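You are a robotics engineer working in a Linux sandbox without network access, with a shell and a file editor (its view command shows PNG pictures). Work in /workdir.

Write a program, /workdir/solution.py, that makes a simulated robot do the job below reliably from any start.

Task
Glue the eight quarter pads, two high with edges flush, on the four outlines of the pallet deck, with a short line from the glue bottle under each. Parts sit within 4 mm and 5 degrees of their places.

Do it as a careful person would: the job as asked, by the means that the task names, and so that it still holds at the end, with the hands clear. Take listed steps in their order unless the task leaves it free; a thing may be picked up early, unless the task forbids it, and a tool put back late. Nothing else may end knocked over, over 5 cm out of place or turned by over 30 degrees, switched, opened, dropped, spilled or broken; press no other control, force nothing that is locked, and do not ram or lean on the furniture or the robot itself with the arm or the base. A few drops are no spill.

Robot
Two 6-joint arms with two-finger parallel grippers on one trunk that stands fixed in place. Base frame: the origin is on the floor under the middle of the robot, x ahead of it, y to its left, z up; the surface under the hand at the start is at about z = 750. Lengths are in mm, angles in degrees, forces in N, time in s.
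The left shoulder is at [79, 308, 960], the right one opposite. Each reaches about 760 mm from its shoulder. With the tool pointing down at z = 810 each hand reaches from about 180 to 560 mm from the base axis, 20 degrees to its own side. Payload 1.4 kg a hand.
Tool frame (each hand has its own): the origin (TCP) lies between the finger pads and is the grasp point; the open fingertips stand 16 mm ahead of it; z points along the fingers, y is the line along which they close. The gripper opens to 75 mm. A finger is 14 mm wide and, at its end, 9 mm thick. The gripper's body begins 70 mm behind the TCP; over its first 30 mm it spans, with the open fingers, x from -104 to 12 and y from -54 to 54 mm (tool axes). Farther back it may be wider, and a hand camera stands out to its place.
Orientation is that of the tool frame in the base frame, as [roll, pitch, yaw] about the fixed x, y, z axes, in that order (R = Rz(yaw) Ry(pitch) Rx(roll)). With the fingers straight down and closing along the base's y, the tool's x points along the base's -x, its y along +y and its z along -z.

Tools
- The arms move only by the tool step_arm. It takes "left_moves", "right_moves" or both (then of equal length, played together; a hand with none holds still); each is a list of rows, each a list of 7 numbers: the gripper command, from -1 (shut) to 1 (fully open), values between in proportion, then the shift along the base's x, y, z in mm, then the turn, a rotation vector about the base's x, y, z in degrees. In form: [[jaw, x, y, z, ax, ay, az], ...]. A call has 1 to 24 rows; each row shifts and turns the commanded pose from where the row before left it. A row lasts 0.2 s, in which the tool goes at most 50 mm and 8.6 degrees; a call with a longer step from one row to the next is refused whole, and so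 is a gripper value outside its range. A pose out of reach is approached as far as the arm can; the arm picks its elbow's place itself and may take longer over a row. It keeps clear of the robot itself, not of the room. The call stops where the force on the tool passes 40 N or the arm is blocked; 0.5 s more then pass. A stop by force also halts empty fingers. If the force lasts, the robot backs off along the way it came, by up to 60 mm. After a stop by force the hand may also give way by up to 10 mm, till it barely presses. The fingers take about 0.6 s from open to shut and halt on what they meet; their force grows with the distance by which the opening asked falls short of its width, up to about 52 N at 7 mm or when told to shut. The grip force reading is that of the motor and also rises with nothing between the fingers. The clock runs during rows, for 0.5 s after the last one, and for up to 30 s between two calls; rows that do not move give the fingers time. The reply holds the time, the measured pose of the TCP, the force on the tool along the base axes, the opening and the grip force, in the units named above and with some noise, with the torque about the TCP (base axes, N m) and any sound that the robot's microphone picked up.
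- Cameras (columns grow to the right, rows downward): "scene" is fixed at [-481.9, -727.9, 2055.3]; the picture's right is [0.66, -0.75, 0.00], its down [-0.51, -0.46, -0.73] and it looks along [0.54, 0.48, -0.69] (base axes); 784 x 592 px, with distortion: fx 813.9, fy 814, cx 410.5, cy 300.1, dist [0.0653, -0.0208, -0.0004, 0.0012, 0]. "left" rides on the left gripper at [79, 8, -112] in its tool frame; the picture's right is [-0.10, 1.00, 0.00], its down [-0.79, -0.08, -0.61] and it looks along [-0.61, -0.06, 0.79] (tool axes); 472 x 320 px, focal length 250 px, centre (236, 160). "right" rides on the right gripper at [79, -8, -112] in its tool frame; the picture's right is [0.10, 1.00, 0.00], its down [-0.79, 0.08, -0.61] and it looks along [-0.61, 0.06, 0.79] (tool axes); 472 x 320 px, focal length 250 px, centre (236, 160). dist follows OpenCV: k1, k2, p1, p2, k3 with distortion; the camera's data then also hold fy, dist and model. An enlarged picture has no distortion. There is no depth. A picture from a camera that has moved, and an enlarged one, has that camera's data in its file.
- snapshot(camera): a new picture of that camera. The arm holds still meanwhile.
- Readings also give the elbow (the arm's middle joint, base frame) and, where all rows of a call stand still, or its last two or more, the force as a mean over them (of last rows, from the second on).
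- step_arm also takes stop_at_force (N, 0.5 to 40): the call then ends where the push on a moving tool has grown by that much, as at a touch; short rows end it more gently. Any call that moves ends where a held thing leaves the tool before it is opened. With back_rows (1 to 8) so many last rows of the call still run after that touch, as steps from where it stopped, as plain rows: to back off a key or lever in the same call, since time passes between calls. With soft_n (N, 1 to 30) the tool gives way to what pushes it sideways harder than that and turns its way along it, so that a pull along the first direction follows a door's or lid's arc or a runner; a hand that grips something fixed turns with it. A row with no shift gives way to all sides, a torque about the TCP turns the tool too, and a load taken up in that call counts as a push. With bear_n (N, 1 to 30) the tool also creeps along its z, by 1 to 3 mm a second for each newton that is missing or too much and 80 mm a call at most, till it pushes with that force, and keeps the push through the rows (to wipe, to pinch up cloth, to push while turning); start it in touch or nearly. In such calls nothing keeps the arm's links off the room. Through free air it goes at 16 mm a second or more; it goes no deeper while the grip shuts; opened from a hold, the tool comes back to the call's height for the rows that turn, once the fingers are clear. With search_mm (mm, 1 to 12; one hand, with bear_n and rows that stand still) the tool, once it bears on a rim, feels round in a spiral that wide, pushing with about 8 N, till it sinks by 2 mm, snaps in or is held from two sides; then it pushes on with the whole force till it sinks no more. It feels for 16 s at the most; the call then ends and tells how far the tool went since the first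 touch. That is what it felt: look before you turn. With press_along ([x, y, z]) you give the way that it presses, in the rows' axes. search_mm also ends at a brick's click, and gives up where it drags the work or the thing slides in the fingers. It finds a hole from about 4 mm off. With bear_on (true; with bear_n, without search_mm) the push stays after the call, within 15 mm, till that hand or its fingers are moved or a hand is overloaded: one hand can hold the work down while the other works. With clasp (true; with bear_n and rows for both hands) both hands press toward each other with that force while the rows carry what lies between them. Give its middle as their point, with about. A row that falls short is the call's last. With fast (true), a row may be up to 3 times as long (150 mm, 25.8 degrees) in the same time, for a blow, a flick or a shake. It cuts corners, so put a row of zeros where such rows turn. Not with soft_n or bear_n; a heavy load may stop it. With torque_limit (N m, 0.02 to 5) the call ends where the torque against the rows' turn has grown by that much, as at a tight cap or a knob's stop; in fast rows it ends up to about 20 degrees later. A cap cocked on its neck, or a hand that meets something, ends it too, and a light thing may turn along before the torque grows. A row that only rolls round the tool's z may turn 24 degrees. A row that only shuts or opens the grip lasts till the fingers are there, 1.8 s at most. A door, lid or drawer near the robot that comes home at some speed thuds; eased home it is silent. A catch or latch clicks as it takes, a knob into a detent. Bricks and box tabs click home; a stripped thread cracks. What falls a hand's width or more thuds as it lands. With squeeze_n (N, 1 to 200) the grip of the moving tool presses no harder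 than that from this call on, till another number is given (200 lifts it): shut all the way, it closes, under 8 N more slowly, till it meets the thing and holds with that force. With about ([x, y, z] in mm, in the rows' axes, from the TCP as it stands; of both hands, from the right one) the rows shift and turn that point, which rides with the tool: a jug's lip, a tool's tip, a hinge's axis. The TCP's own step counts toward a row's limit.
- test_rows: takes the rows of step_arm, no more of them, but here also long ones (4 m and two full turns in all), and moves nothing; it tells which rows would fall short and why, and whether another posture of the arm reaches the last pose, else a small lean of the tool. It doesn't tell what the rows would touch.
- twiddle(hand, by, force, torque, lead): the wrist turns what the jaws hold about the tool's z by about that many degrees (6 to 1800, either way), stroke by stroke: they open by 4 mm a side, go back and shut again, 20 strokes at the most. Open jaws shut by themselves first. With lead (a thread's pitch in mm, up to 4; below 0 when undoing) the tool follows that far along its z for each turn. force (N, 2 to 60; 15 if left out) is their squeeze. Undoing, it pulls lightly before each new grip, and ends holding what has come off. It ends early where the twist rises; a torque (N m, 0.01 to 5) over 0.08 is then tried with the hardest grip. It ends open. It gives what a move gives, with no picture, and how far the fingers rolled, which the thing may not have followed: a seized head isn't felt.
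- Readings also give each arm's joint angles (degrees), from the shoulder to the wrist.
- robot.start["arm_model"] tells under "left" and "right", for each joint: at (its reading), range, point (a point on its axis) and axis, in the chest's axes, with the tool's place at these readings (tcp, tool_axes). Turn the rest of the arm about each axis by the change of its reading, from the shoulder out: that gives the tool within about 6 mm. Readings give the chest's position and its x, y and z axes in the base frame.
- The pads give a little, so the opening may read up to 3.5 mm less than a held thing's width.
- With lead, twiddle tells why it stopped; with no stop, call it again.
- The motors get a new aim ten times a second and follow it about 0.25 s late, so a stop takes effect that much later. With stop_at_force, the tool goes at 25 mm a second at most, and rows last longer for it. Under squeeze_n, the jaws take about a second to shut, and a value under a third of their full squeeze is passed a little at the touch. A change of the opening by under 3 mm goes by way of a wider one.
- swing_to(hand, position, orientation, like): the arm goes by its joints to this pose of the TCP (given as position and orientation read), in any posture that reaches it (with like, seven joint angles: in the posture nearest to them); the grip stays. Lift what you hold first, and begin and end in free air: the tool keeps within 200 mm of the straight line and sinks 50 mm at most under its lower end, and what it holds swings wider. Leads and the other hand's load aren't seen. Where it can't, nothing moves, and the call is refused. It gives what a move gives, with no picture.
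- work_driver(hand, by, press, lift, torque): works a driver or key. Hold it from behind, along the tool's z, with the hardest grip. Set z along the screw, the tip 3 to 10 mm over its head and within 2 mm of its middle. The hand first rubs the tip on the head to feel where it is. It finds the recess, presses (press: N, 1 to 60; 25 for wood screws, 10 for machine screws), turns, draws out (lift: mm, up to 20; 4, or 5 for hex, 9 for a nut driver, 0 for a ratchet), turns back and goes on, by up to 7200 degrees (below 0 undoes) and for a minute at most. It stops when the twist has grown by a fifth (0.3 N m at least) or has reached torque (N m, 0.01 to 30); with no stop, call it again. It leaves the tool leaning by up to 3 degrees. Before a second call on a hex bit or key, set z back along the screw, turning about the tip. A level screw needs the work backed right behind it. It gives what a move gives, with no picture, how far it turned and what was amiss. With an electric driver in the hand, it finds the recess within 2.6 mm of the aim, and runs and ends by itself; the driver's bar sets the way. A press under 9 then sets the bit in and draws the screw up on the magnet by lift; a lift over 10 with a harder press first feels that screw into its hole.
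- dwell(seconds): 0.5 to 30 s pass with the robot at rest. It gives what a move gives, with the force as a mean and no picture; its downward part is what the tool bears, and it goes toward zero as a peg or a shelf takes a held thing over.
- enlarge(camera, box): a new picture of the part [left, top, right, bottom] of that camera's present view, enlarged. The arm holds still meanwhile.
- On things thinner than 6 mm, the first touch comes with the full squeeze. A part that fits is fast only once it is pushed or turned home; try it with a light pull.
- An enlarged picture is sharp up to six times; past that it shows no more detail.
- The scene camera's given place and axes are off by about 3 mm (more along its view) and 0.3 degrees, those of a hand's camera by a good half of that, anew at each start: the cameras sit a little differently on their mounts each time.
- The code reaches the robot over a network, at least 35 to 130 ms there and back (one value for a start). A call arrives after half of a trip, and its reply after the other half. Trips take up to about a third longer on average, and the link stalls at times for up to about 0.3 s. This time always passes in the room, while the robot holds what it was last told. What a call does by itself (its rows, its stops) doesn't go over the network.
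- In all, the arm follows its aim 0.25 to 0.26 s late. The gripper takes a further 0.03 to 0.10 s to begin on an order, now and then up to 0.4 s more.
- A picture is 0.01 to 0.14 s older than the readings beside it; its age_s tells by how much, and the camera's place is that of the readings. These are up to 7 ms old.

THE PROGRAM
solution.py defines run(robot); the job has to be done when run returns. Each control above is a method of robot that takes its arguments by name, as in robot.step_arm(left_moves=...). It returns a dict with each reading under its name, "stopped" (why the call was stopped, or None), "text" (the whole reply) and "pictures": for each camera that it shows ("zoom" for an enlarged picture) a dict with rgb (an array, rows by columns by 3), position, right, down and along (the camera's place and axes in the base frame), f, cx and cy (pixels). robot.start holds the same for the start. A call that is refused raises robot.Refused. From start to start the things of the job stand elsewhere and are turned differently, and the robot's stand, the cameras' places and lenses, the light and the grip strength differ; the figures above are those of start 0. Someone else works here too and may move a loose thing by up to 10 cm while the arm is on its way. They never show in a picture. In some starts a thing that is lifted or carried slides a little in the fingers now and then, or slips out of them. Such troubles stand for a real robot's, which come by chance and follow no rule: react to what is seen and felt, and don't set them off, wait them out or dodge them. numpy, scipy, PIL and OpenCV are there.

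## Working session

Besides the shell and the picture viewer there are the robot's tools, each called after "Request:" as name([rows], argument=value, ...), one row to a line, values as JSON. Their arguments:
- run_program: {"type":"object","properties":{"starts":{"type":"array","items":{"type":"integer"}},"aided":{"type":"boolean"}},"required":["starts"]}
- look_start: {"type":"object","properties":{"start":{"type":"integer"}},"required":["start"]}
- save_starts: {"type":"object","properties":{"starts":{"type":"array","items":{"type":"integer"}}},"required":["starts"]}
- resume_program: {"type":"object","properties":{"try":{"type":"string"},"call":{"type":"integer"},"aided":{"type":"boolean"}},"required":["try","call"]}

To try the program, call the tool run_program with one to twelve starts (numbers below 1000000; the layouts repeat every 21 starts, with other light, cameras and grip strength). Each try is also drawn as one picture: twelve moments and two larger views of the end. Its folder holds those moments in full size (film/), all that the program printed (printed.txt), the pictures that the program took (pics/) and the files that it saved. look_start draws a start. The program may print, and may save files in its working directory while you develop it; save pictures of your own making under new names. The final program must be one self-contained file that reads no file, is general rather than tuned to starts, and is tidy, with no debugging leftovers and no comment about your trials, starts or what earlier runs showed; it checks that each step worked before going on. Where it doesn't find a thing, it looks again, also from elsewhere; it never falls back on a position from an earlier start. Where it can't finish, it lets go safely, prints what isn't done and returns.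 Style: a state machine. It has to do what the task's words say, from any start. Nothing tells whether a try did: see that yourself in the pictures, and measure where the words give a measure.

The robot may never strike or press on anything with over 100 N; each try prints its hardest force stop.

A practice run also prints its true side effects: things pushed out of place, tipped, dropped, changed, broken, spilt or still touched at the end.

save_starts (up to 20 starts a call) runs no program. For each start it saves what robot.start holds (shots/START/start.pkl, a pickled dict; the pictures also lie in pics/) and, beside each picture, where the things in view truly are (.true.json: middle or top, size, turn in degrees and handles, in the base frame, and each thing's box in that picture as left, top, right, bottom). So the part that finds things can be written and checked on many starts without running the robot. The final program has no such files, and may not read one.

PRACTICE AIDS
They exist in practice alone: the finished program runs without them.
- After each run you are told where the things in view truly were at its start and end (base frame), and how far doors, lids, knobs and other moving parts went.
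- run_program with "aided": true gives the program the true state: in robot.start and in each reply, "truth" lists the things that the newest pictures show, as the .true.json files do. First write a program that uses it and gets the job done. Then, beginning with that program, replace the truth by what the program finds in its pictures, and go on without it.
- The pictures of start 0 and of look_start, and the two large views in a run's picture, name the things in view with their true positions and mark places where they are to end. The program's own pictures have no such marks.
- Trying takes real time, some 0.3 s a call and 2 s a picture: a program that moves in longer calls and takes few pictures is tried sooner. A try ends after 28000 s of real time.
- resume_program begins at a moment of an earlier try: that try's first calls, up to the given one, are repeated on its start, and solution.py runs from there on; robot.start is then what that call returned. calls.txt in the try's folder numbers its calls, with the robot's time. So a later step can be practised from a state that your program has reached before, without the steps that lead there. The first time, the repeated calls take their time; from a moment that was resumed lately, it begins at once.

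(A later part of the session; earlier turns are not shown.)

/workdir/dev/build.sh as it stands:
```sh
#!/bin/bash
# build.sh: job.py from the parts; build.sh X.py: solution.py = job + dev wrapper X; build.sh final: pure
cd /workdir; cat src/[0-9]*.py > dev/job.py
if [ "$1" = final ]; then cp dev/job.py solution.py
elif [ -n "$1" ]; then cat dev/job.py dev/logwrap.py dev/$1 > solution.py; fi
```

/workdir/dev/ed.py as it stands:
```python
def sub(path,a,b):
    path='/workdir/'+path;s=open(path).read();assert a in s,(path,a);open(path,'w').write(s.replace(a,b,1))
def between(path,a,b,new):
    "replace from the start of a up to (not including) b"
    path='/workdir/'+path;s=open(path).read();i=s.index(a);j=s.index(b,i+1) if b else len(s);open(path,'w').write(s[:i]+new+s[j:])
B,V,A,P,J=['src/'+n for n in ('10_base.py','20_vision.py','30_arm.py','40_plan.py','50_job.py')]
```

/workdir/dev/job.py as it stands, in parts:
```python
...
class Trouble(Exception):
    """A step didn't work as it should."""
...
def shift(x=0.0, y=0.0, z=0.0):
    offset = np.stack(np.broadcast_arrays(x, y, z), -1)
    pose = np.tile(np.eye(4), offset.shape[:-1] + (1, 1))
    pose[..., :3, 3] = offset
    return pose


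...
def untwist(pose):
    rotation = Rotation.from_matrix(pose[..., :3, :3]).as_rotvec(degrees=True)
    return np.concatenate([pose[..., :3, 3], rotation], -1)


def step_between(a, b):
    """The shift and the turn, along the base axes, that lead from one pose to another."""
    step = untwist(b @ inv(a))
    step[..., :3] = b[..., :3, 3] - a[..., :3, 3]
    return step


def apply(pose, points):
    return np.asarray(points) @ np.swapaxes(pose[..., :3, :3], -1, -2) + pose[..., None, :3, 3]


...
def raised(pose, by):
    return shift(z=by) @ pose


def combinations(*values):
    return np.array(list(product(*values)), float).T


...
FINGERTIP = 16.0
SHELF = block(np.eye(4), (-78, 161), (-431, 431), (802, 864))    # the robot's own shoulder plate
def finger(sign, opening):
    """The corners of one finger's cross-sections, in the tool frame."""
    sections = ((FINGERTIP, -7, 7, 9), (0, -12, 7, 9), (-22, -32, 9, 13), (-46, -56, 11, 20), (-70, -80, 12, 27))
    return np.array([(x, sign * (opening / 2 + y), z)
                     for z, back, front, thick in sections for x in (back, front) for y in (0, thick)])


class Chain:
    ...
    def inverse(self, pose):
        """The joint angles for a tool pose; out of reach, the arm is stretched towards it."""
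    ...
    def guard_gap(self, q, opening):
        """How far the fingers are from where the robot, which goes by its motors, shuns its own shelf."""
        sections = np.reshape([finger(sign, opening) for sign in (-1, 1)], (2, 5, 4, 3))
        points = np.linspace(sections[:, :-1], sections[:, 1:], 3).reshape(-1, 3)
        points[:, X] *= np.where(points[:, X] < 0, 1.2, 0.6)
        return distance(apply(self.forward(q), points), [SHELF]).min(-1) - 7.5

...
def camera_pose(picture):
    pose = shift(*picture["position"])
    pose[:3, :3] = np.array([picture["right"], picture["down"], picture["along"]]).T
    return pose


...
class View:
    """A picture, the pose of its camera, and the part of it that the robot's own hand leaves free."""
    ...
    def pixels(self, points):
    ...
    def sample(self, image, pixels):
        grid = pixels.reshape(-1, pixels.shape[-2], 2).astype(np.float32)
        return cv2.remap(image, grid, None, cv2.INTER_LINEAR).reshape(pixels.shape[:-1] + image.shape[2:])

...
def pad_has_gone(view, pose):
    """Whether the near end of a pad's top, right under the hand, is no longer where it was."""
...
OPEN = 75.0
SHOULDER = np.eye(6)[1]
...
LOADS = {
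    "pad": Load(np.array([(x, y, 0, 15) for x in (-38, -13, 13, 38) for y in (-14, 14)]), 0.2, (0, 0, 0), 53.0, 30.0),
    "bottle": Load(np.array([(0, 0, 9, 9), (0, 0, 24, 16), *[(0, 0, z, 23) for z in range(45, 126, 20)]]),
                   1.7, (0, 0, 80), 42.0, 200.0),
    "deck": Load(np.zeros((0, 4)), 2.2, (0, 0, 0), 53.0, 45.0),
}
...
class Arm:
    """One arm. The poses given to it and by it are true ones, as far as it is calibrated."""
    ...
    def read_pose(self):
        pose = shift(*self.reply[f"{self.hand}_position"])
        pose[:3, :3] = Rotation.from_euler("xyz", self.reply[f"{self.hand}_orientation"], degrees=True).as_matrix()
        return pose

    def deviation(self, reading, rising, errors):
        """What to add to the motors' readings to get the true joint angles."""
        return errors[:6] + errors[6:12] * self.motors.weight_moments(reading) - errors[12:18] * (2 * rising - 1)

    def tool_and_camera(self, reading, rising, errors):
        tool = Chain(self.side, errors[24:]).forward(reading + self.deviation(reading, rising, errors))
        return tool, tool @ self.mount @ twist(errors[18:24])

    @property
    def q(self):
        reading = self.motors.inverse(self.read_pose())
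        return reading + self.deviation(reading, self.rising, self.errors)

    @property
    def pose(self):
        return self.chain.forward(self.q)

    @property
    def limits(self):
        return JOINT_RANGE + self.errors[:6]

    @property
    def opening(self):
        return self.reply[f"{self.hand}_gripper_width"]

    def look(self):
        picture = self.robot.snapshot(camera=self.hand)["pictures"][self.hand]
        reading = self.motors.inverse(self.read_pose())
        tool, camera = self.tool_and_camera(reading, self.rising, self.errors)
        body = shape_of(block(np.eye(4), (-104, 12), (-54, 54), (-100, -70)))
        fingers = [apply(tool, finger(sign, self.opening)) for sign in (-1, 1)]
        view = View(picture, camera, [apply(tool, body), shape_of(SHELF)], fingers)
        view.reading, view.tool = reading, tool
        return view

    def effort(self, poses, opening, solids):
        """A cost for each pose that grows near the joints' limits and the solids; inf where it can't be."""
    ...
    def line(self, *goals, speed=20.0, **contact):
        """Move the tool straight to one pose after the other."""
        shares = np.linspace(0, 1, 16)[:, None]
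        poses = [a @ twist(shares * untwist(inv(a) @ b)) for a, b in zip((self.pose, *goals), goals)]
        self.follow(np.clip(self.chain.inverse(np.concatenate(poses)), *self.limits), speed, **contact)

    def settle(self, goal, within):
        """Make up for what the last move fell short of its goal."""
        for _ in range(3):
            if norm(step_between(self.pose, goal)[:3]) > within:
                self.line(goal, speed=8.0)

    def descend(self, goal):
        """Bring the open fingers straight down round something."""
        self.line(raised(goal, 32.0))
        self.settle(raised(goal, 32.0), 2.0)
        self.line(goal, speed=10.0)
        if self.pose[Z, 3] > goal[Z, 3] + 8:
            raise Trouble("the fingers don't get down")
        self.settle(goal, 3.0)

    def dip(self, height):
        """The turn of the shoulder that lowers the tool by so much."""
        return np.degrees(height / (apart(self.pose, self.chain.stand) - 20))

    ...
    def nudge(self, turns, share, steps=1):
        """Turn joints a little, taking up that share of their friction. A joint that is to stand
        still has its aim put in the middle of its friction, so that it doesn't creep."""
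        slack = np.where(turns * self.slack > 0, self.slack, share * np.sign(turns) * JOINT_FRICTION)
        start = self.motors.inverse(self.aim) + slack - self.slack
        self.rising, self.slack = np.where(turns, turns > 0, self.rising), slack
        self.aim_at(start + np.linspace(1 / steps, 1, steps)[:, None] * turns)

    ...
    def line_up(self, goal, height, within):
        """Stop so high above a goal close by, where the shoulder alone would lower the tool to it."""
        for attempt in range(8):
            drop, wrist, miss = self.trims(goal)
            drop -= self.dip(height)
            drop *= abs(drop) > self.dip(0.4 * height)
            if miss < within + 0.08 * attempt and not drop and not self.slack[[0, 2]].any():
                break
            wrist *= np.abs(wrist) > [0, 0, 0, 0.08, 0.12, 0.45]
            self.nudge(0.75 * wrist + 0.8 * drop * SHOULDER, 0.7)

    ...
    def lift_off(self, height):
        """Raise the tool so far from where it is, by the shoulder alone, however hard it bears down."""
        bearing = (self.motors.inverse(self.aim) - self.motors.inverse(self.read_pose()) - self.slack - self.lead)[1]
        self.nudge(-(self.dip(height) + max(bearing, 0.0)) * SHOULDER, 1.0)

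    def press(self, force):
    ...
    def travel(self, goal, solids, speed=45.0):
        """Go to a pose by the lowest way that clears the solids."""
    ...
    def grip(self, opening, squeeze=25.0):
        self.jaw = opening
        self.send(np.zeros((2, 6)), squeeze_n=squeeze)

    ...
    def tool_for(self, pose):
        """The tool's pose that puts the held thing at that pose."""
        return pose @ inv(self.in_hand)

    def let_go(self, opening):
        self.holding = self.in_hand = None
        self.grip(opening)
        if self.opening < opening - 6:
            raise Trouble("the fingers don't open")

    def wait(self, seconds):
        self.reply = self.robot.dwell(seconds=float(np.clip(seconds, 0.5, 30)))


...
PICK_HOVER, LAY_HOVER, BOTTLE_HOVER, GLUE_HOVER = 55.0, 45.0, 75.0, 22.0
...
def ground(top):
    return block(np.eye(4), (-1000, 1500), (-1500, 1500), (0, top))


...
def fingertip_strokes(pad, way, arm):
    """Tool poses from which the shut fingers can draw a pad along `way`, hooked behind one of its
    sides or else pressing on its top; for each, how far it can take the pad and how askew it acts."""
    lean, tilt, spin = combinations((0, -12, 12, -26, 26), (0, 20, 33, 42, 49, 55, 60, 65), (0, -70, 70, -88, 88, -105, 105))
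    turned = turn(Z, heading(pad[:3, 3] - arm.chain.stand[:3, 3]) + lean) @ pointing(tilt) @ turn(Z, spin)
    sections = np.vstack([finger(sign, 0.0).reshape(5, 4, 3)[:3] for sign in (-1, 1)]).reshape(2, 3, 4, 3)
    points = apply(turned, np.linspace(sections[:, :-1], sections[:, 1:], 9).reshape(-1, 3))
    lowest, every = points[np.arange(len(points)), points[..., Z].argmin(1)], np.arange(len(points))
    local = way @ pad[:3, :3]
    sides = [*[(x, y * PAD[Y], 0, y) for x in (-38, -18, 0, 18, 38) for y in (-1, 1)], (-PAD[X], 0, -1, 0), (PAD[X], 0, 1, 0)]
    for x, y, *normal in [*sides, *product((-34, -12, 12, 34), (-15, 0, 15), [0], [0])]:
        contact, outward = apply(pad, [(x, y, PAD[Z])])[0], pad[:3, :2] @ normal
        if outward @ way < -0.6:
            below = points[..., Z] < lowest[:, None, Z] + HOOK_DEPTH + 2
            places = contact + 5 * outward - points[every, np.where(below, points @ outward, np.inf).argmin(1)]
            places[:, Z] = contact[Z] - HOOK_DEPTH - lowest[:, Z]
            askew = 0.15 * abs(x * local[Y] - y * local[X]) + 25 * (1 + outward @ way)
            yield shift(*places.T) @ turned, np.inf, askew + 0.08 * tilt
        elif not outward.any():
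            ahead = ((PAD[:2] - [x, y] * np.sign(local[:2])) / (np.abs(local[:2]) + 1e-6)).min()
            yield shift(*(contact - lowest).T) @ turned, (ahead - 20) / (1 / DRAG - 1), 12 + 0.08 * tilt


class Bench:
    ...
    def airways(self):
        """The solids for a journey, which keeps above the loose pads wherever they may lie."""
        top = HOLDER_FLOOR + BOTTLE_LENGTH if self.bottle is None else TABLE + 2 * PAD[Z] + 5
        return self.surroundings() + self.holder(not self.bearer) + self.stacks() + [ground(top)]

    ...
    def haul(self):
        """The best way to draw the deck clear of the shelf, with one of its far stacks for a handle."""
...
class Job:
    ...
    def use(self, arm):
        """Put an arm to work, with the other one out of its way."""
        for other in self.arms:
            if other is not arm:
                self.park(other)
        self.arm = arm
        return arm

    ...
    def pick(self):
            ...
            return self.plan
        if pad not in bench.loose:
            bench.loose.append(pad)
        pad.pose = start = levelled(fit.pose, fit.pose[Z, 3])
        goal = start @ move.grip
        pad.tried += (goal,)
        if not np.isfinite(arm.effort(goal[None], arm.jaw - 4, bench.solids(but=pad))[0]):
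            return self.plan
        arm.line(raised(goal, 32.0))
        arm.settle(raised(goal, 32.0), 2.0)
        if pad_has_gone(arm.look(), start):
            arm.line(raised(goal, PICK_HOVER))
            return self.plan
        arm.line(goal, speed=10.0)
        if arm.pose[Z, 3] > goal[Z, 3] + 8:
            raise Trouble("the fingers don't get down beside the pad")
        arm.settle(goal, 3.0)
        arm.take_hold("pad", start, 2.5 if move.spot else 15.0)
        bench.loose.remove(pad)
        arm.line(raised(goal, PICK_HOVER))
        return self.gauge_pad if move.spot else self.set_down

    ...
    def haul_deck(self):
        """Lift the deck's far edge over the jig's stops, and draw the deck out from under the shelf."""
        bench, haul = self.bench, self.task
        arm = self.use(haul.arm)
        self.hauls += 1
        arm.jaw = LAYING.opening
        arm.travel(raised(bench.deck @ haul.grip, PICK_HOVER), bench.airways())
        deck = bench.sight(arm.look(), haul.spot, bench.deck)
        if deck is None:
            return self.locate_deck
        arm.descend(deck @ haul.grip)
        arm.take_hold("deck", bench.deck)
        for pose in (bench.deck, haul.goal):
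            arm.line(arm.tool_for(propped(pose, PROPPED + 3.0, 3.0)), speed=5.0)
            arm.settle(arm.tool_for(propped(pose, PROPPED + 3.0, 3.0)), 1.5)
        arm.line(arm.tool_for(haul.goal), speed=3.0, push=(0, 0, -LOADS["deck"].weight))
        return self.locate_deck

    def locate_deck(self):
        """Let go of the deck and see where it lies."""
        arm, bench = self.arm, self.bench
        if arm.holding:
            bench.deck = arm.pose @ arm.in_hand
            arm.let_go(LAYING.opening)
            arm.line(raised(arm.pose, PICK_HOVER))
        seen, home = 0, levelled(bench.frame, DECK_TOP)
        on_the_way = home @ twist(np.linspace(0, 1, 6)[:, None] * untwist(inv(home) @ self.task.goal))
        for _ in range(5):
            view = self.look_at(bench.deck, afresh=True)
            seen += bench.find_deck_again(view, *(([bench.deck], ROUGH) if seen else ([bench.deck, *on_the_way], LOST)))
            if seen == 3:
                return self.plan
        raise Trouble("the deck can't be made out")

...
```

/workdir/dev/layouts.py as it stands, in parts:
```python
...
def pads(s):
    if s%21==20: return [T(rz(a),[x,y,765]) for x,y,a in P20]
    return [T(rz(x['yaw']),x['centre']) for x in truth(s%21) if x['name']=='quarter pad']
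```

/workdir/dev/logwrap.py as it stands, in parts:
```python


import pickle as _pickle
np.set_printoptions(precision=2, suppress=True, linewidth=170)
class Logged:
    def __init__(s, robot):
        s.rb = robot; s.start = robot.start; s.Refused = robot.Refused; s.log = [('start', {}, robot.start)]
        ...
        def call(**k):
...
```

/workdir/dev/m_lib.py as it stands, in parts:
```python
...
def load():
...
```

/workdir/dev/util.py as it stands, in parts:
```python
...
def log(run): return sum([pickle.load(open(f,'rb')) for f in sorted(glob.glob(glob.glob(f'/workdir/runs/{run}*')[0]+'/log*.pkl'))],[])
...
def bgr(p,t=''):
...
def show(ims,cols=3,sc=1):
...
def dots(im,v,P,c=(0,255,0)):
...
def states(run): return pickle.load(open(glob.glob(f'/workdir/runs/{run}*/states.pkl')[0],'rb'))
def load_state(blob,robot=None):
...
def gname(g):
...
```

```bash
cd /workdir/dev; cat > x_side.py <<'E'
import pickle
def run(robot):
    out=[]
    arm=Arm(robot,'right');sc=robot.start['pictures']['scene'];eye=np.array(sc['position'])
    for opening in (75.,53.):
      for flip in (1,):
        best=None
        for x,y,z in product((380,450,520),(-350,-250,-150),(950,1020,1100)):
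            p=np.array([x,y,z],float);d=eye-p;d/=norm(d)
            for sgn,a in product((1,-1),range(0,360,10)):
                yy=sgn*d;u=np.cross(yy,[0,0,1]);u/=norm(u);v=np.cross(yy,u)
                zz=u*np.cos(np.radians(a))+v*np.sin(np.radians(a));P=np.eye(4);P[:3,:3]=np.c_[np.cross(yy,zz),yy,zz];P[:3,3]=p
                c=arm.effort(P[None],75,[SHELF,ground(900)])[0]
                if best is None or c<best[0]: best=(c,P)
        print(best[0]);arm.jaw=opening
        arm.travel(best[1],[SHELF,ground(880)]);arm.line(best[1]);arm.wait(1)
        v=View(sc,camera_pose(sc),[],[]);px=v.pixels(apply(arm.pose,[(-40,0,-60)]))[0]
        r=robot.enlarge(camera='scene',box=[int(px[0]-64),int(px[1]-48),int(px[0]+64),int(px[1]+48)])
        out.append((arm.pose,r['pictures']['zoom']))
    pickle.dump(out,open('side.pkl','wb'))
E
./build.sh x_side.py
```

```text
(no output)
```

Request:
run_program(starts=[1], aided=true)

```text
start 1: the program crashed; ended at 9 s after 4 calls; force stops 0; side effects: none; picture: runs/033_start1/film.png
truly, at the start (base frame, mm): quarter pad middle [310.0, -164.0, 765.0], turned -19.0 degrees; quarter pad middle [299.0, 409.0, 765.0], turned -85.0 degrees; quarter pad middle [423.0, -177.0, 765.0], turned -88.0 degrees; quarter pad middle [377.0, 374.0, 765.0], turned -86.0 degrees; quarter pad middle [534.0, -126.0, 765.0], turned -118.0 degrees; quarter pad middle [619.0, 269.0, 765.0], turned -87.0 degrees; quarter pad middle [637.0, -94.0, 765.0], turned 86.0 degrees; quarter pad middle [497.0, 416.0, 765.0], turned 115.0 degrees; short wall middle [314.0, 655.0, 808.0], turned -90.0 degrees; short wall middle [347.0, 655.0, 808.0], turned -90.0 degrees; white divider middle [380.0, 655.0, 800.0], turned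 -90.0 degrees; long wall middle [413.0, 655.0, 808.0], turned -90.0 degrees; long wall middle [446.0, 655.0, 808.0], turned -90.0 degrees; corner post middle [545.0, 590.0, 821.0], turned 180.0 degrees; corner protector middle [445.0, -452.0, 830.0], turned 10.0 degrees; pallet deck middle [415.0, 120.0, 765.0], turned -90.0 degrees
truly, at the end (base frame, mm): quarter pad middle [310.0, -164.0, 765.0], turned -19.0 degrees; quarter pad middle [299.0, 409.0, 765.0], turned -85.0 degrees; quarter pad middle [423.0, -177.0, 765.0], turned -88.0 degrees; quarter pad middle [377.0, 374.0, 765.0], turned -86.0 degrees; quarter pad middle [534.0, -126.0, 765.0], turned -118.0 degrees; quarter pad middle [619.0, 269.0, 765.0], turned -87.0 degrees; quarter pad middle [637.0, -94.0, 765.0], turned 86.0 degrees; quarter pad middle [497.0, 416.0, 765.0], turned 115.0 degrees; short wall middle [314.0, 655.0, 808.0], turned -90.0 degrees; short wall middle [347.0, 655.0, 808.0], turned -90.0 degrees; foam-tipped glue bottle middle [595.0, 30.0, 839.0], turned -90.0 degrees; white divider middle [380.0, 655.0, 800.0], turned -90.0 degrees; long wall middle [413.0, 655.0, 808.0], turned -90.0 degrees; long wall middle [446.0, 655.0, 808.0], turned -90.0 degrees; corner post middle [545.0, 590.0, 821.0], turned 180.0 degrees; corner post middle [545.0, 650.0, 821.0], turned 90.0 degrees
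0.030402835276765898
Traceback (most recent call last):
  File "solution.py", line 2063, in run
    r=robot.enlarge(camera='scene',box=[int(px[0]-64),int(px[1]-48),int(px[0]+64),int(px[1]+48)])
Refused: -30 is not a number from 0 to 592
```

```bash
cd /workdir/dev; sed -i 's/product((380,450,520),(-350,-250,-150),(950,1020,1100))/product((330,380,420),(-350,-250,-150),(920,950))/; s/ground(900)/ground(830)/; s/ground(880)/ground(820)/; s/px=v.pixels(apply(arm.pose,\[(-40,0,-60)\]))\[0\]/px=np.clip(v.pixels(apply(arm.pose,[(-40,0,-60)]))[0],[65,49],[700,540]);print(px)/' x_side.py; ./build.sh x_side.py
```

```text
(no output)
```

Request:
run_program(starts=[1], aided=true)

```text
start 1: the program ran to its end; ended at 12 s after 8 calls; force stops 0; side effects: none; picture: runs/034_start1/film.png
truly, at the start (base frame, mm): quarter pad middle [310.0, -164.0, 765.0], turned -19.0 degrees; quarter pad middle [299.0, 409.0, 765.0], turned -85.0 degrees; quarter pad middle [423.0, -177.0, 765.0], turned -88.0 degrees; quarter pad middle [377.0, 374.0, 765.0], turned -86.0 degrees; quarter pad middle [534.0, -126.0, 765.0], turned -118.0 degrees; quarter pad middle [619.0, 269.0, 765.0], turned -87.0 degrees; quarter pad middle [637.0, -94.0, 765.0], turned 86.0 degrees; quarter pad middle [497.0, 416.0, 765.0], turned 115.0 degrees; short wall middle [314.0, 655.0, 808.0], turned -90.0 degrees; short wall middle [347.0, 655.0, 808.0], turned -90.0 degrees; white divider middle [380.0, 655.0, 800.0], turned -90.0 degrees; long wall middle [413.0, 655.0, 808.0], turned -90.0 degrees; long wall middle [446.0, 655.0, 808.0], turned -90.0 degrees; corner post middle [545.0, 590.0, 821.0], turned 180.0 degrees; corner protector middle [445.0, -452.0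, 830.0], turned 10.0 degrees; pallet deck middle [415.0, 120.0, 765.0], turned -90.0 degrees
truly, at the end (base frame, mm): quarter pad middle [310.0, -164.0, 765.0], turned -19.0 degrees; quarter pad middle [299.0, 409.0, 765.0], turned -85.0 degrees; quarter pad middle [423.0, -177.0, 765.0], turned -88.0 degrees; quarter pad middle [377.0, 374.0, 765.0], turned -86.0 degrees; quarter pad middle [534.0, -126.0, 765.0], turned -118.0 degrees; quarter pad middle [619.0, 269.0, 765.0], turned -87.0 degrees; quarter pad middle [637.0, -94.0, 765.0], turned 86.0 degrees; quarter pad middle [497.0, 416.0, 765.0], turned 115.0 degrees; short wall middle [314.0, 655.0, 808.0], turned -90.0 degrees; foam-tipped glue bottle middle [595.0, 30.0, 839.0], turned -90.0 degrees; short wall middle [347.0, 655.0, 808.0], turned -90.0 degrees; white divider middle [380.0, 655.0, 800.0], turned -90.0 degrees; long wall middle [413.0, 655.0, 808.0], turned -90.0 degrees; pallet deck middle [415.0, 120.0, 765.0], turned -90.0 degrees; long wall middle [446.0, 655.0, 808.0], turned -90.0 degrees; corner protector middle [445.0, -452.0, 830.0], turned 10.0 degrees
0.05213892670328566
[499.66  94.44]
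0.05213892670328566
[499.72  92.99]
```

```bash
cd /workdir/dev; cat > t29.py <<'E'
from util import *
O=pickle.load(open(glob.glob('../runs/034*/side.pkl')[0],'rb'));ims=[]
for T,p in O:
    v=View(p,camera_pose(p),[],[]);im=bgr(p)
    im=np.clip(255*(im/255.)**0.6,0,255).astype(np.uint8)
    x,z=combinations(np.arange(-120,101,20),np.arange(-170,31,20));dots(im,v,apply(T,np.c_[x,0*x,z]),(255,0,0))
    F=np.array([(-7,16),(-12,0),(-32,-22),(-56,-46),(-80,-70),(-104,-70),(-104,-100),(12,-100),(12,-70),(7,16),(-7,16)])
    cv2.polylines(im,[v.pixels(apply(T,np.c_[F[:,0],0*F[:,0],F[:,1]])).astype(np.int32)],False,(0,255,0),1);ims.append(im)
    print(im.shape)
show(ims,2)
E
python t29.py
```

```text
(591, 784, 3)
(591, 784, 3)
```

View /workdir/tmp/m.png

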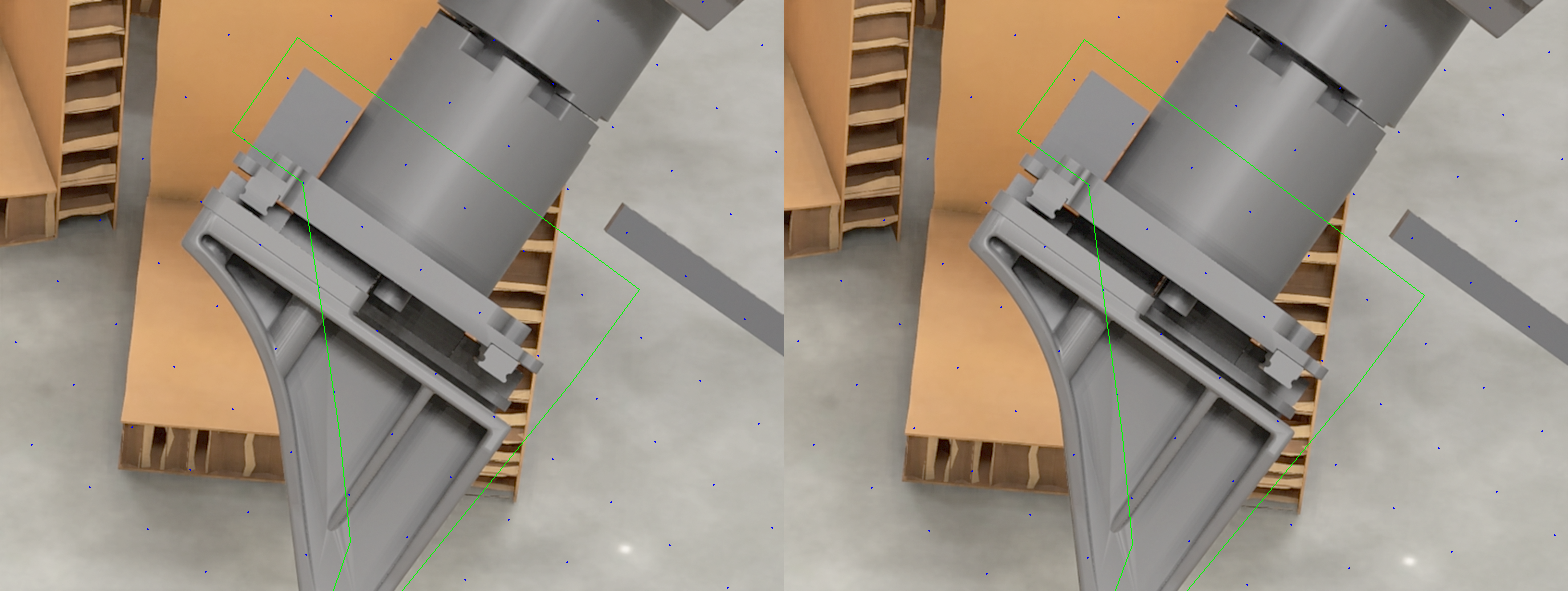

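```bash
cd /workdir/dev; sed -i 's/\[(-40,0,-60)\]/[(-30,0,-35)]/; s/px\[0\]-64/px[0]-88/; s/px\[0\]+64/px[0]+88/; s/px\[1\]-48/px[1]-66/; s/px\[1\]+48/px[1]+66/; s/\[65,49\]/[90,67]/; s/for opening in (75.,53.)/for opening in (10.,)/' x_side.py; ./build.sh x_side.py
```

```text
(no output)
```

Request:
run_program(starts=[1], aided=true)

```text
start 1: the program ran to its end; ended at 7 s after 4 calls; force stops 0; side effects: none; picture: runs/035_start1/film.png
truly, at the start (base frame, mm): quarter pad middle [310.0, -164.0, 765.0], turned -19.0 degrees; quarter pad middle [299.0, 409.0, 765.0], turned -85.0 degrees; quarter pad middle [423.0, -177.0, 765.0], turned -88.0 degrees; quarter pad middle [377.0, 374.0, 765.0], turned -86.0 degrees; quarter pad middle [534.0, -126.0, 765.0], turned -118.0 degrees; quarter pad middle [619.0, 269.0, 765.0], turned -87.0 degrees; quarter pad middle [637.0, -94.0, 765.0], turned 86.0 degrees; quarter pad middle [497.0, 416.0, 765.0], turned 115.0 degrees; short wall middle [314.0, 655.0, 808.0], turned -90.0 degrees; short wall middle [347.0, 655.0, 808.0], turned -90.0 degrees; white divider middle [380.0, 655.0, 800.0], turned -90.0 degrees; long wall middle [413.0, 655.0, 808.0], turned -90.0 degrees; long wall middle [446.0, 655.0, 808.0], turned -90.0 degrees; corner post middle [545.0, 590.0, 821.0], turned 180.0 degrees; corner protector middle [445.0, -452.0, 830.0], turned 10.0 degrees; pallet deck middle [415.0, 120.0, 765.0], turned -90.0 degrees
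truly, at the end (base frame, mm): quarter pad middle [310.0, -164.0, 765.0], turned -19.0 degrees; quarter pad middle [299.0, 409.0, 765.0], turned -85.0 degrees; quarter pad middle [423.0, -177.0, 765.0], turned -88.0 degrees; quarter pad middle [377.0, 374.0, 765.0], turned -86.0 degrees; quarter pad middle [534.0, -126.0, 765.0], turned -118.0 degrees; quarter pad middle [619.0, 269.0, 765.0], turned -87.0 degrees; quarter pad middle [637.0, -94.0, 765.0], turned 86.0 degrees; quarter pad middle [497.0, 416.0, 765.0], turned 115.0 degrees; short wall middle [314.0, 655.0, 808.0], turned -90.0 degrees; foam-tipped glue bottle middle [595.0, 30.0, 839.0], turned -90.0 degrees; short wall middle [347.0, 655.0, 808.0], turned -90.0 degrees; white divider middle [380.0, 655.0, 800.0], turned -90.0 degrees; long wall middle [413.0, 655.0, 808.0], turned -90.0 degrees; pallet deck middle [415.0, 120.0, 765.0], turned -90.0 degrees; long wall middle [446.0, 655.0, 808.0], turned -90.0 degrees; corner protector middle [445.0, -452.0, 830.0], turned 10.0 degrees
0.05213892670328566
[495.63 110.68]
```

```bash
cd /workdir/dev; cat > t29.py <<'E'
from util import *
O=pickle.load(open(glob.glob('../runs/035*/side.pkl')[0],'rb'));ims=[]
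for T,p in O:
    v=View(p,camera_pose(p),[],[]);im=bgr(p)
    im=np.clip(255*(im/255.)**0.6,0,255).astype(np.uint8)
    x,z=np.meshgrid(np.arange(-130,130,.25),np.arange(-190,50,.25))
    r=v.sample(im,v.pixels(apply(T,np.stack([x,0*x,z],-1))))
    for k in range(-120,130,20):
        cv2.line(r,((k+130)*4,0),((k+130)*4,999),(255,0,0));cv2.putText(r,str(k),((k+130)*4,12),0,.45,(0,0,255))
    for k in range(-180,50,20):
        cv2.line(r,(0,(k+190)*4),(1100,(k+190)*4),(255,0,0));cv2.putText(r,str(k),(0,(k+190)*4),0,.45,(0,0,255))
    ims.append(r)
show(ims,1)
E
python t29.py
```

```text
(no output)
```

View /workdir/tmp/m.png

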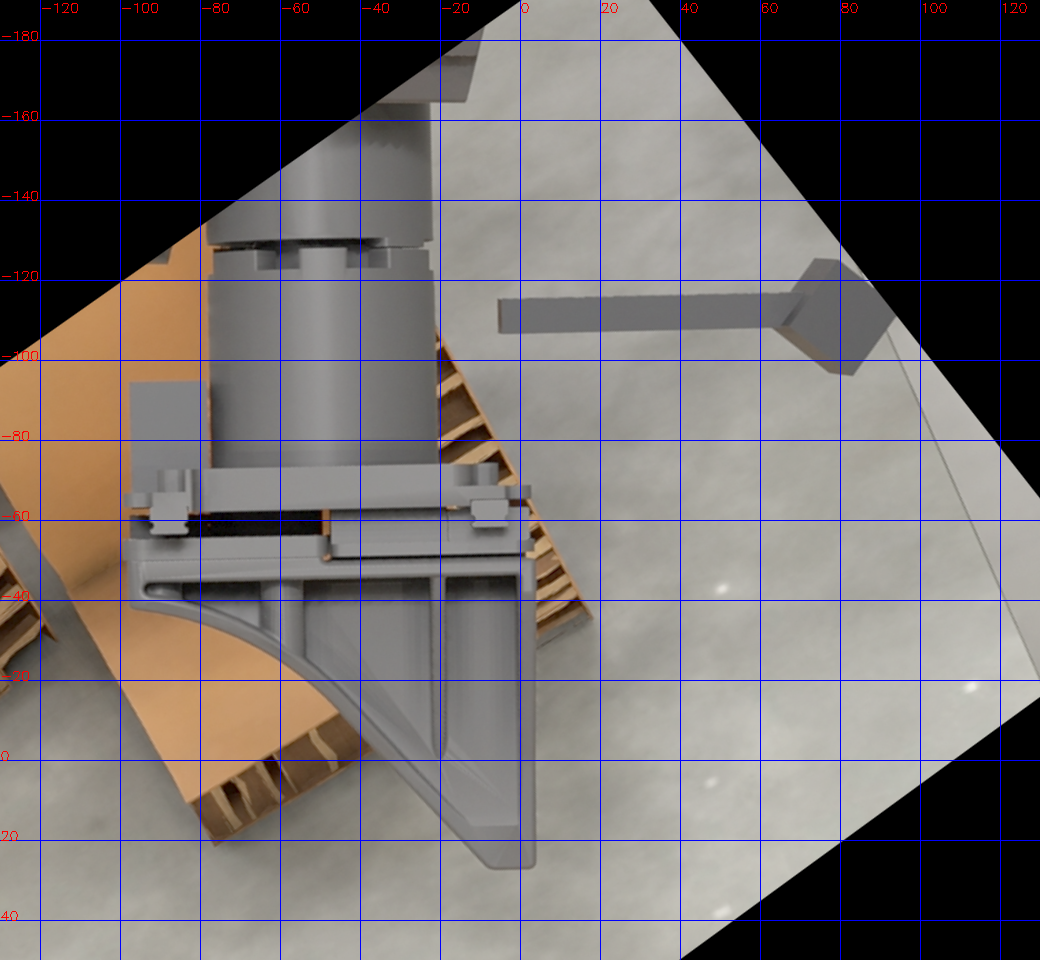

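```bash
cd /workdir/dev; cat > t30.py <<'E'
from util import *
run=sys.argv[1];L=log(run);S=states(run)
a=int(sys.argv[2]);e=int(sys.argv[3])
J=load_state(S[a][1]);A=J.task.arm;b=J.bench;h=J.task
print('goal',untwist(inv(b.frame)@h.goal),'spot',b.spots.index(h.spot),gname(inv(h.spot.pads[-1])@h.grip),untwist(h.grip))
J2=load_state(S[e][1]);ih=J2.arm.in_hand
for i in range(a+1,e+4):
    n,k,r=L[i]
    if 'time_s' in r:
        A.reply=r;p=A.pose
        print(i,n,len(k.get(A.hand+'_moves',[])),'deck',untwist(inv(b.frame)@p@ih),'F',np.array(r[A.hand+'_force'])@b.frame[:3,:3],'w',r[A.hand+'_gripper_width'],r.get('sounds'), r['time_s'])
E
python t30.py 032 308 320
```

```text
goal [ 9.51 41.59 30.63  4.4  -0.21 -5.54] spot 0 0/12 [-76.89  61.64  51.   180.     0.09  -0.  ]
309 step_arm 24 deck [  3.54 -24.19  94.61   0.3    0.13 -11.91] F [ 0.99 -1.98 -0.2 ] w 68.4 None 525.5
310 step_arm 4 deck [-1.62 -2.17 75.86  0.18  0.06 -0.31] F [ 0.78 -0.49  2.1 ] w 68.4 None 526.9
312 step_arm 5 deck [ 3.58 -0.06 53.96  0.25 -0.44 -0.4 ] F [-0.78  0.64  1.1 ] w 68.4 None 528.6
313 step_arm 3 deck [ 1.27  0.09 58.34  0.46 -0.16 -0.5 ] F [-0.28  0.14 -2.  ] w 68.4 None 529.8
314 step_arm 3 deck [ 0.21  1.49 55.37  0.66 -0.18 -0.5 ] F [ 0.92 -0.64  2.3 ] w 68.4 None 530.9
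315 step_arm 7 deck [ 0.32  0.72 22.17  0.08 -0.02  0.09] F [-1.13 -0.57  1.8 ] w 68.4 None 532.9
316 step_arm 2 deck [ 0.16 -0.57 22.54 -0.12 -0.01  0.09] F [ 0.21 -0.78  1.6 ] w 52.1 None 534.1
317 step_arm 13 deck [ 2.96 -1.88 41.57  7.66 -0.59 -0.19] F [ 0.35  2.9  -0.9 ] w 52.1 None 537.2
318 step_arm 3 deck [ 1.4  -3.33 38.26  7.37 -0.46 -0.1 ] F [ 0.07 -0.64  0.4 ] w 52.1 None 538.4
319 step_arm 14 deck [10.42 39.13 39.43  7.04 -0.58 -5.72] F [-1.06 -3.47 -1.1 ] w 52.1 None 541.8
320 step_arm 9 deck [10.14 34.99 30.67  3.21 -0.26 -5.86] F [-0.56 -2.69  1.6 ] w 52.1 None 544.1
321 step_arm 2 deck [10.22 35.22 29.47  3.   -0.33 -5.86] F [ 0.07 -3.04 -0.3 ] w 67.9 None 545.3
322 step_arm 6 deck [ 8.65 35.31 82.21  3.28  0.24 -5.98] F [-0.85 -1.41 -2.  ] w 67.9 None 547.1
323 step_arm 24 deck [-117.42   86.02  133.62  -15.7    10.73 -173.97] F [-0.42 -0.42 -0.6 ] w 67.9 None 552.5
```

```bash
cd /workdir/dev; ./build.sh; (python t_plan.py 0 1 2 3 4 5 6 > ../tmp/p0a.txt & python t_plan.py 7 8 9 10 11 12 13 > ../tmp/p0b.txt & python t_plan.py 14 15 16 17 18 19 20 > ../tmp/p0c.txt & wait); nproc
cat > ../tmp/e.py <<'E'
from ed import *
sub(B,"""    sections = ((FINGERTIP, -7, 7, 9), (0, -12, 7, 9), (-22, -32, 9, 13), (-46, -56, 11, 20), (-70, -80, 12, 27))
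""","""    sections = ((FINGERTIP, -7, 7, 9), (0, -17, 7, 9), (-22, -39, 9, 13),
                (-42, -65, 10, 19), (-49, -93, 11, 21), (-70, -93, 12, 27))
""")
sub(B,"""(2, 5, 4, 3))
        points = np.linspace(sections[:, :-1], sections[:, 1:], 3).reshape(-1, 3)
        points[:, X] *= np.where(points[:, X] < 0, 1.2, 0.6)
""","""(2, -1, 4, 3))
        points = np.linspace(sections[:, :-1], sections[:, 1:], 3).reshape(-1, 3)
        points[points[:, X] > 0, X] *= 0.6
""")
sub(P,"finger(sign, 0.0).reshape(5, 4, 3)[:3] for sign in (-1, 1)]).reshape(2, 3, 4, 3)","finger(sign, 0.0)[:12] for sign in (-1, 1)]).reshape(2, 3, 4, 3)")
sub(A,"""    def look(self):""",'''    @property
    def strain(self):
        """How far each joint is held back from its aim by what the tool bears on."""
        return self.motors.inverse(self.aim) - self.motors.inverse(self.read_pose()) - self.slack - self.lead

    def look(self):''')
sub(A,"""        bearing = (self.motors.inverse(self.aim) - self.motors.inverse(self.read_pose()) - self.slack - self.lead)[1]
        self.nudge(-(self.dip(height) + max(bearing, 0.0)) * SHOULDER, 1.0)
""","""        self.nudge(-(self.dip(height) + max(self.strain[1], 0.0)) * SHOULDER, 1.0)
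""")
sub(A,"""                break
            wrist *=""","""                break
            if np.abs(self.strain).max() > 5:
                raise Trouble("the hand bears on something")
            wrist *=""")
sub(J,"""        arm.line(arm.tool_for(haul.goal), speed=3.0, push=(0, 0, -LOADS["deck"].weight))
        return self.locate_deck
""","""        aim = arm.tool_for(haul.goal)
        for _ in range(4):
            arm.line(aim, speed=3.0, push=(0, 0, -LOADS["deck"].weight))
            miss = step_between(arm.pose @ arm.in_hand, haul.goal)[:2]
            if norm(miss) < 2.5:
                break
            aim = shift(*np.clip(miss, -5, 5)) @ aim
        return self.locate_deck
""")
sub(J,"""        arm.line(raised(goal, 32.0))
        arm.settle(raised(goal, 32.0), 2.0)
        if pad_has_gone(arm.look(), start):
            arm.line(raised(goal, PICK_HOVER))
            return self.plan
        arm.line(goal, speed=10.0)
        if arm.pose[Z, 3] > goal[Z, 3] + 8:
            raise Trouble("the fingers don't get down beside the pad")
        arm.settle(goal, 3.0)
""","""        arm.approach(goal)
        if pad_has_gone(arm.look(), start):
            arm.line(raised(goal, PICK_HOVER))
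            return self.plan
        arm.descend(goal)
""")
sub(J,"""        arm.descend(deck @ haul.grip)
""","""        arm.approach(deck @ haul.grip)
        arm.descend(deck @ haul.grip)
""")
sub(A,'''    def descend(self, goal):
        """Bring the open fingers straight down round something."""
        self.line(raised(goal, 32.0))
        self.settle(raised(goal, 32.0), 2.0)
''','''    def approach(self, goal):
        """Stop with the fingertips just above what they are to grip."""
        self.line(raised(goal, 32.0))
        self.settle(raised(goal, 32.0), 2.0)

    def descend(self, goal):
        """Bring the open fingers straight down round it."""
''')
sub(J,"""                if arm.holding:
                    goal = arm.tool_for(arm.taken_from)
                    self.use(arm).travel(raised(goal, BOTTLE_HOVER), self.bench.airways())
                    arm.line(goal, speed=7.0, push=(0, 0, -1))
                    arm.let_go(OPEN)
""","""                if arm.holding in ("pad", "bottle"):
                    goal = arm.tool_for(arm.taken_from)
                    self.use(arm).travel(raised(goal, BOTTLE_HOVER), self.bench.airways())
                    arm.line(goal, speed=7.0, push=(0, 0, -1))
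                if arm.holding:
                    arm.let_go(OPEN)
""")
E
PYTHONPATH=. python ../tmp/e.py; ./build.sh;  (python t_plan.py 0 1 2 3 4 5 6 > ../tmp/p1a.txt & python t_plan.py 7 8 9 10 11 12 13 > ../tmp/p1b.txt & python t_plan.py 14 15 16 17 18 19 20 > ../tmp/p1c.txt & wait); cat ../tmp/p0?.txt | cut -c1-330; echo;  cat ../tmp/p1?.txt | cut -c1-330
```

```text
2
0 Gl4 l26 l40 l5 r9 Fl[634 294]15/0r-15 Pr[ 694 -111]50mm@-140t55 Gl4 l6 r58 l1 r25 | 4.1 8s
1 Gl4 l13 r22 l0 r4 Fl[619 269]0/0r-15 Fr[637 -94]42/24r-15 Gl4 l2 r25 l2 r6 | 1.1 6s
2 Gl4 l23 r37 l1 r8 Gl4 l34 l21 l11 r14 | 1.0 3s
3 Gl4 l32 l52 l2 r8 Hl[662 191]30mm@140t42 Fl[639 210]28/0r-15 Hr[ 704 -144]50mm@180t60 Fr[ 654 -144]42/12r-15 Gl4 l19 l33 l1 r20 | 9.0 20s
4 Gl4 l13 l12 l35 l1 Hl[478 603]70mm@180t49 Hl[640 438]30mm@120t49 Gl3 l8 l38 l8 Hl[625 464]90mm@-120t49 Gl1 l44 | 10.8 19s
5 Gl4 l5 l17 l0 r17 Fl[616 464]36/12r-15 Hr[687   4]90mm@-140t65 Gl4 l1 l9 l3 r42 | 7.5 13s
6 Gl4 l9 l7 l0 r8 Fl[599 462]28/0r-15 Fr[ 649 -170]36/-20r-15 Hr[686  -8]90mm@-160t65 Fr[601 -39]42/12r-9 Gl4 l2 l11 l0 r22 | 4.5 13s
7 Gl3 l1 l6 l1 Gl3 l35 l11 l1 HAUL32 s1 c41 x76 gap21.0 Gl1 l51 Fl[560 526]15/12r15 Gl1 l1 | 1.1 5s
8 Gr4 l29 r22 l2 r1 Fl[651 114]28/34 Hr[ 676 -210]90mm@-140t49 Gr4 l13 r32 l1 r3 | 5.4 9s
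9 Gl3 l0 l5 l1 Gl3 l4 l8 l1 HAUL43 s0 c41 x-76 gap7.4 Fl[564 532]28/34 Gl1 l36 Gl1 l46 | 0.7 4s
10 Gl4 l10 r31 r38 r4 Hl[673 116]30mm@120t49 Fl[658 142]36/12r-15 Hl[656 320]90mm@180t42 Gl4 l8 r34 l8 l8 | 12.2 24s
11 Gl4 l17 r16 l1 r1 Hr[ 687 -168]90mm@160t65 Fr[ 602 -137]36/12r-9 Gl4 l31 r16 l1 r2 | 6.5 13s
12 Gl4 l8 r31 l8 r4 Fl[666  95]47/24r15 Hl[668 345]90mm@-160t42 Hr[ 759 -145]70mm@160t60 Fr[ 693 -121]47/24 Gl4 l19 r35 l1 r7 | 10.9 20s
13 Gl4 l5 r24 l2 r4 Fr[609 -66]36/12r-15 Gl4 l13 l38 l0 r6 | 1.3 6s
14 Gl4 l23 r23 l2 r1 Fl[637 361]28/12r15 Gl4 l15 r30 l1 r2 | 0.9 4s
15 Gl4 l7 l17 l1 l6 Fr[ 489 -144]0/0 Fl[644 388]36/24r-15 Fl[602 599]47/12r-15 Hr[650 -89]90mm@-140t49 Gl4 l3 l11 l1 r57 | 8.5 17s
16 Gr4 l13 r18 l29 r3 Fl[629 195]-20/-20r-15 Fr[ 643 -226]36/12r-15 Gr4 l14 r19 l1 r4 | 1.2 6s
17 Gl4 l22 l17 l1 r9 Fr[ 595 -189]0/0r15 CLEARr Pl[729  87]18mm@-120t55 Pl[720  71]18mm@-120t55 Pl[711  56]18mm@-120t55 Pl[702  40]19mm@-140t60 Pl[687  28]19mm@-140t60 Pl[672  15]42mm@-160t55 Pl[633   1]30mm@-160t49 back Gl4 l13 r45 l3 r13 | 3.3 18s
18 Gl4 l9 l15 l0 r9 Fl[654 143]36/34r15 CLEARl Pr[724  -8]18mm@-140t65 Hr[710 -20]90mm@-140t65 Fr[641 -78]42/24r-15 back Gl4 l5 l18 l1 r8 | 3.0 14s
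19 Gl4 l5 r42 l3 r4 Fl[603 243]0/0r-15 Hr[ 656 -252]70mm@140t49 Gl4 l2 r29 l11 r6 | 6.7 13s
20 Gl4 l10 l8 l0 r9 Fl[594 214]0/-20r-9 Hr[713 -81]70mm@180t60 Gl4 l2 r48 l3 r14 | 5.7 11s

0 Gl4 l26 l40 l5 r9 Fl[634 294]15/0r-15 Pr[ 694 -111]50mm@-140t55 Gl4 l7 r58 l1 r25 | 6.1 12s
1 Gl4 l13 r22 l2 r4 Fl[619 269]0/0r-15 Fr[637 -94]42/24r-15 Gl4 l3 r25 l0 r6 | 1.6 8s
2 Gl4 l24 r37 l1 r8 Gl4 l34 l21 l11 r14 | 1.2 5s
3 Gl4 l32 l52 l2 r8 Hl[662 191]30mm@140t42 Fl[639 210]28/0r-15 Hr[ 704 -144]50mm@160t60 Fr[ 657 -127]42/24r-15 Gl4 l24 l33 l1 r20 | 9.7 21s
4 Gl4 l13 l13 l35 l1 Hl[478 603]65mm@180t49 Hl[640 438]30mm@120t49 Gl3 l8 l38 l15 Hl[625 464]90mm@-120t49 Gl1 l48 | 11.3 19s
5 Gl4 l5 l14 l3 r17 Fl[616 464]36/12r-15 Hr[687   4]90mm@-120t65 Gl4 l1 l11 l1 r55 | 6.8 12s
6 Gl4 l9 l7 l1 r8 Fl[599 462]28/0r-15 Fr[ 649 -170]36/-20r-15 Hr[686  -8]90mm@-160t65 Fr[601 -39]42/12r-9 Gl4 l2 l11 l0 r22 | 4.2 12s
7 Gl3 l1 l7 l1 Gl3 l35 l11 l1 HAUL32 s1 c41 x76 gap21.0 Gl1 l52 Fl[560 526]15/12r15 Gl1 l2 | 1.4 7s
8 Gr4 l29 r22 l2 r1 Fl[651 114]28/34 Hr[ 676 -210]90mm@-140t49 Gr4 l13 r32 l1 r3 | 7.0 13s
9 Gl3 l1 l5 l1 Gl3 l1 l8 l4 HAUL43 s0 c41 x-76 gap7.4 Fl[564 532]28/34 Gl1 l37 Gl1 l44 | 1.0 6s
10 Gl4 l11 r31 r38 r4 Hl[673 116]30mm@120t49 Fl[658 142]36/12r-15 Hl[656 320]90mm@180t42 Gl4 l8 r34 l8 l8 | 13.2 26s
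11 Gl4 l2 r16 l1 r2 Hr[ 687 -168]90mm@180t55 Fr[ 597 -168]36/12r-9 Gl4 l31 r17 l15 r2 | 6.1 12s
12 Gl4 l8 r31 l8 r4 Fl[666  95]47/24r15 Hl[668 345]90mm@-160t42 Hr[ 759 -145]70mm@160t65 Fr[ 693 -121]47/24 Gl4 l19 r35 l1 r7 | 10.1 18s
13 Gl4 l5 r24 l2 r5 Fr[609 -66]36/12r-15 Gl4 l13 l38 l0 r6 | 1.1 5s
14 Gl4 l37 r23 l5 r2 Fl[637 361]28/12r15 Gl4 l16 r30 l1 r2 | 1.2 6s
15 Gl4 l8 l17 l1 l6 Fr[ 489 -144]0/0 Fl[644 388]36/24r-15 Fl[602 599]47/12r-15 Hr[650 -89]90mm@-140t49 Gl4 l2 l9 l2 r57 | 12.1 24s
16 Gr4 l13 r19 l29 r3 Fl[629 195]-20/-20r-15 Fr[ 643 -226]36/12r-15 Gr4 l14 r19 l1 r4 | 1.2 7s
17 Gl4 l22 l25 l1 r9 Fr[ 595 -189]0/0r15 CLEARr Pl[729  87]18mm@-120t55 Pl[720  71]18mm@-120t55 Pl[711  56]18mm@-120t55 Pl[702  40]19mm@-140t60 Pl[687  28]19mm@-140t60 Pl[672  15]42mm@-160t55 Pl[633   1]30mm@-160t49 back Gl4 l13 r47 l3 r13 | 3.3 19s
18 Gl4 l9 l15 l1 r9 Fl[654 143]36/34r15 CLEARl Pr[724  -8]18mm@-140t65 Pr[710 -20]33mm@-140t65 Hr[685 -41]90mm@-140t60 Fr[616 -99]36/0r-15 back Gl4 l5 l16 l1 r8 | 3.0 16s
19 Gl4 l5 r42 l3 r4 Fl[603 243]0/0r-15 Hr[ 656 -252]70mm@140t49 Gl4 l2 r29 l11 r6 | 6.5 11s
20 Gl4 l10 l8 l0 r9 Fl[594 214]0/-20r-9 Hr[713 -81]70mm@180t60 Gl4 l2 r48 l3 r14 | 5.5 11s
```

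```bash
cd /workdir/dev; ./build.sh x_run.py; python lint.py job.py
```

```text
unused masses in weight_moments
unused model in fit_deck
unused shares in paced
unused shares in line
unused pad in lay_costs
unused solids in lay_costs
unused solids in pick_efforts
unused busy in pick_efforts
unused layers in next_task
unused promised in next_task
unused spot in preparation
unused globals {'run'}
unknown attrs {'USUAL', 'place', 'pads'}
unused attrs {'__init__'}
```

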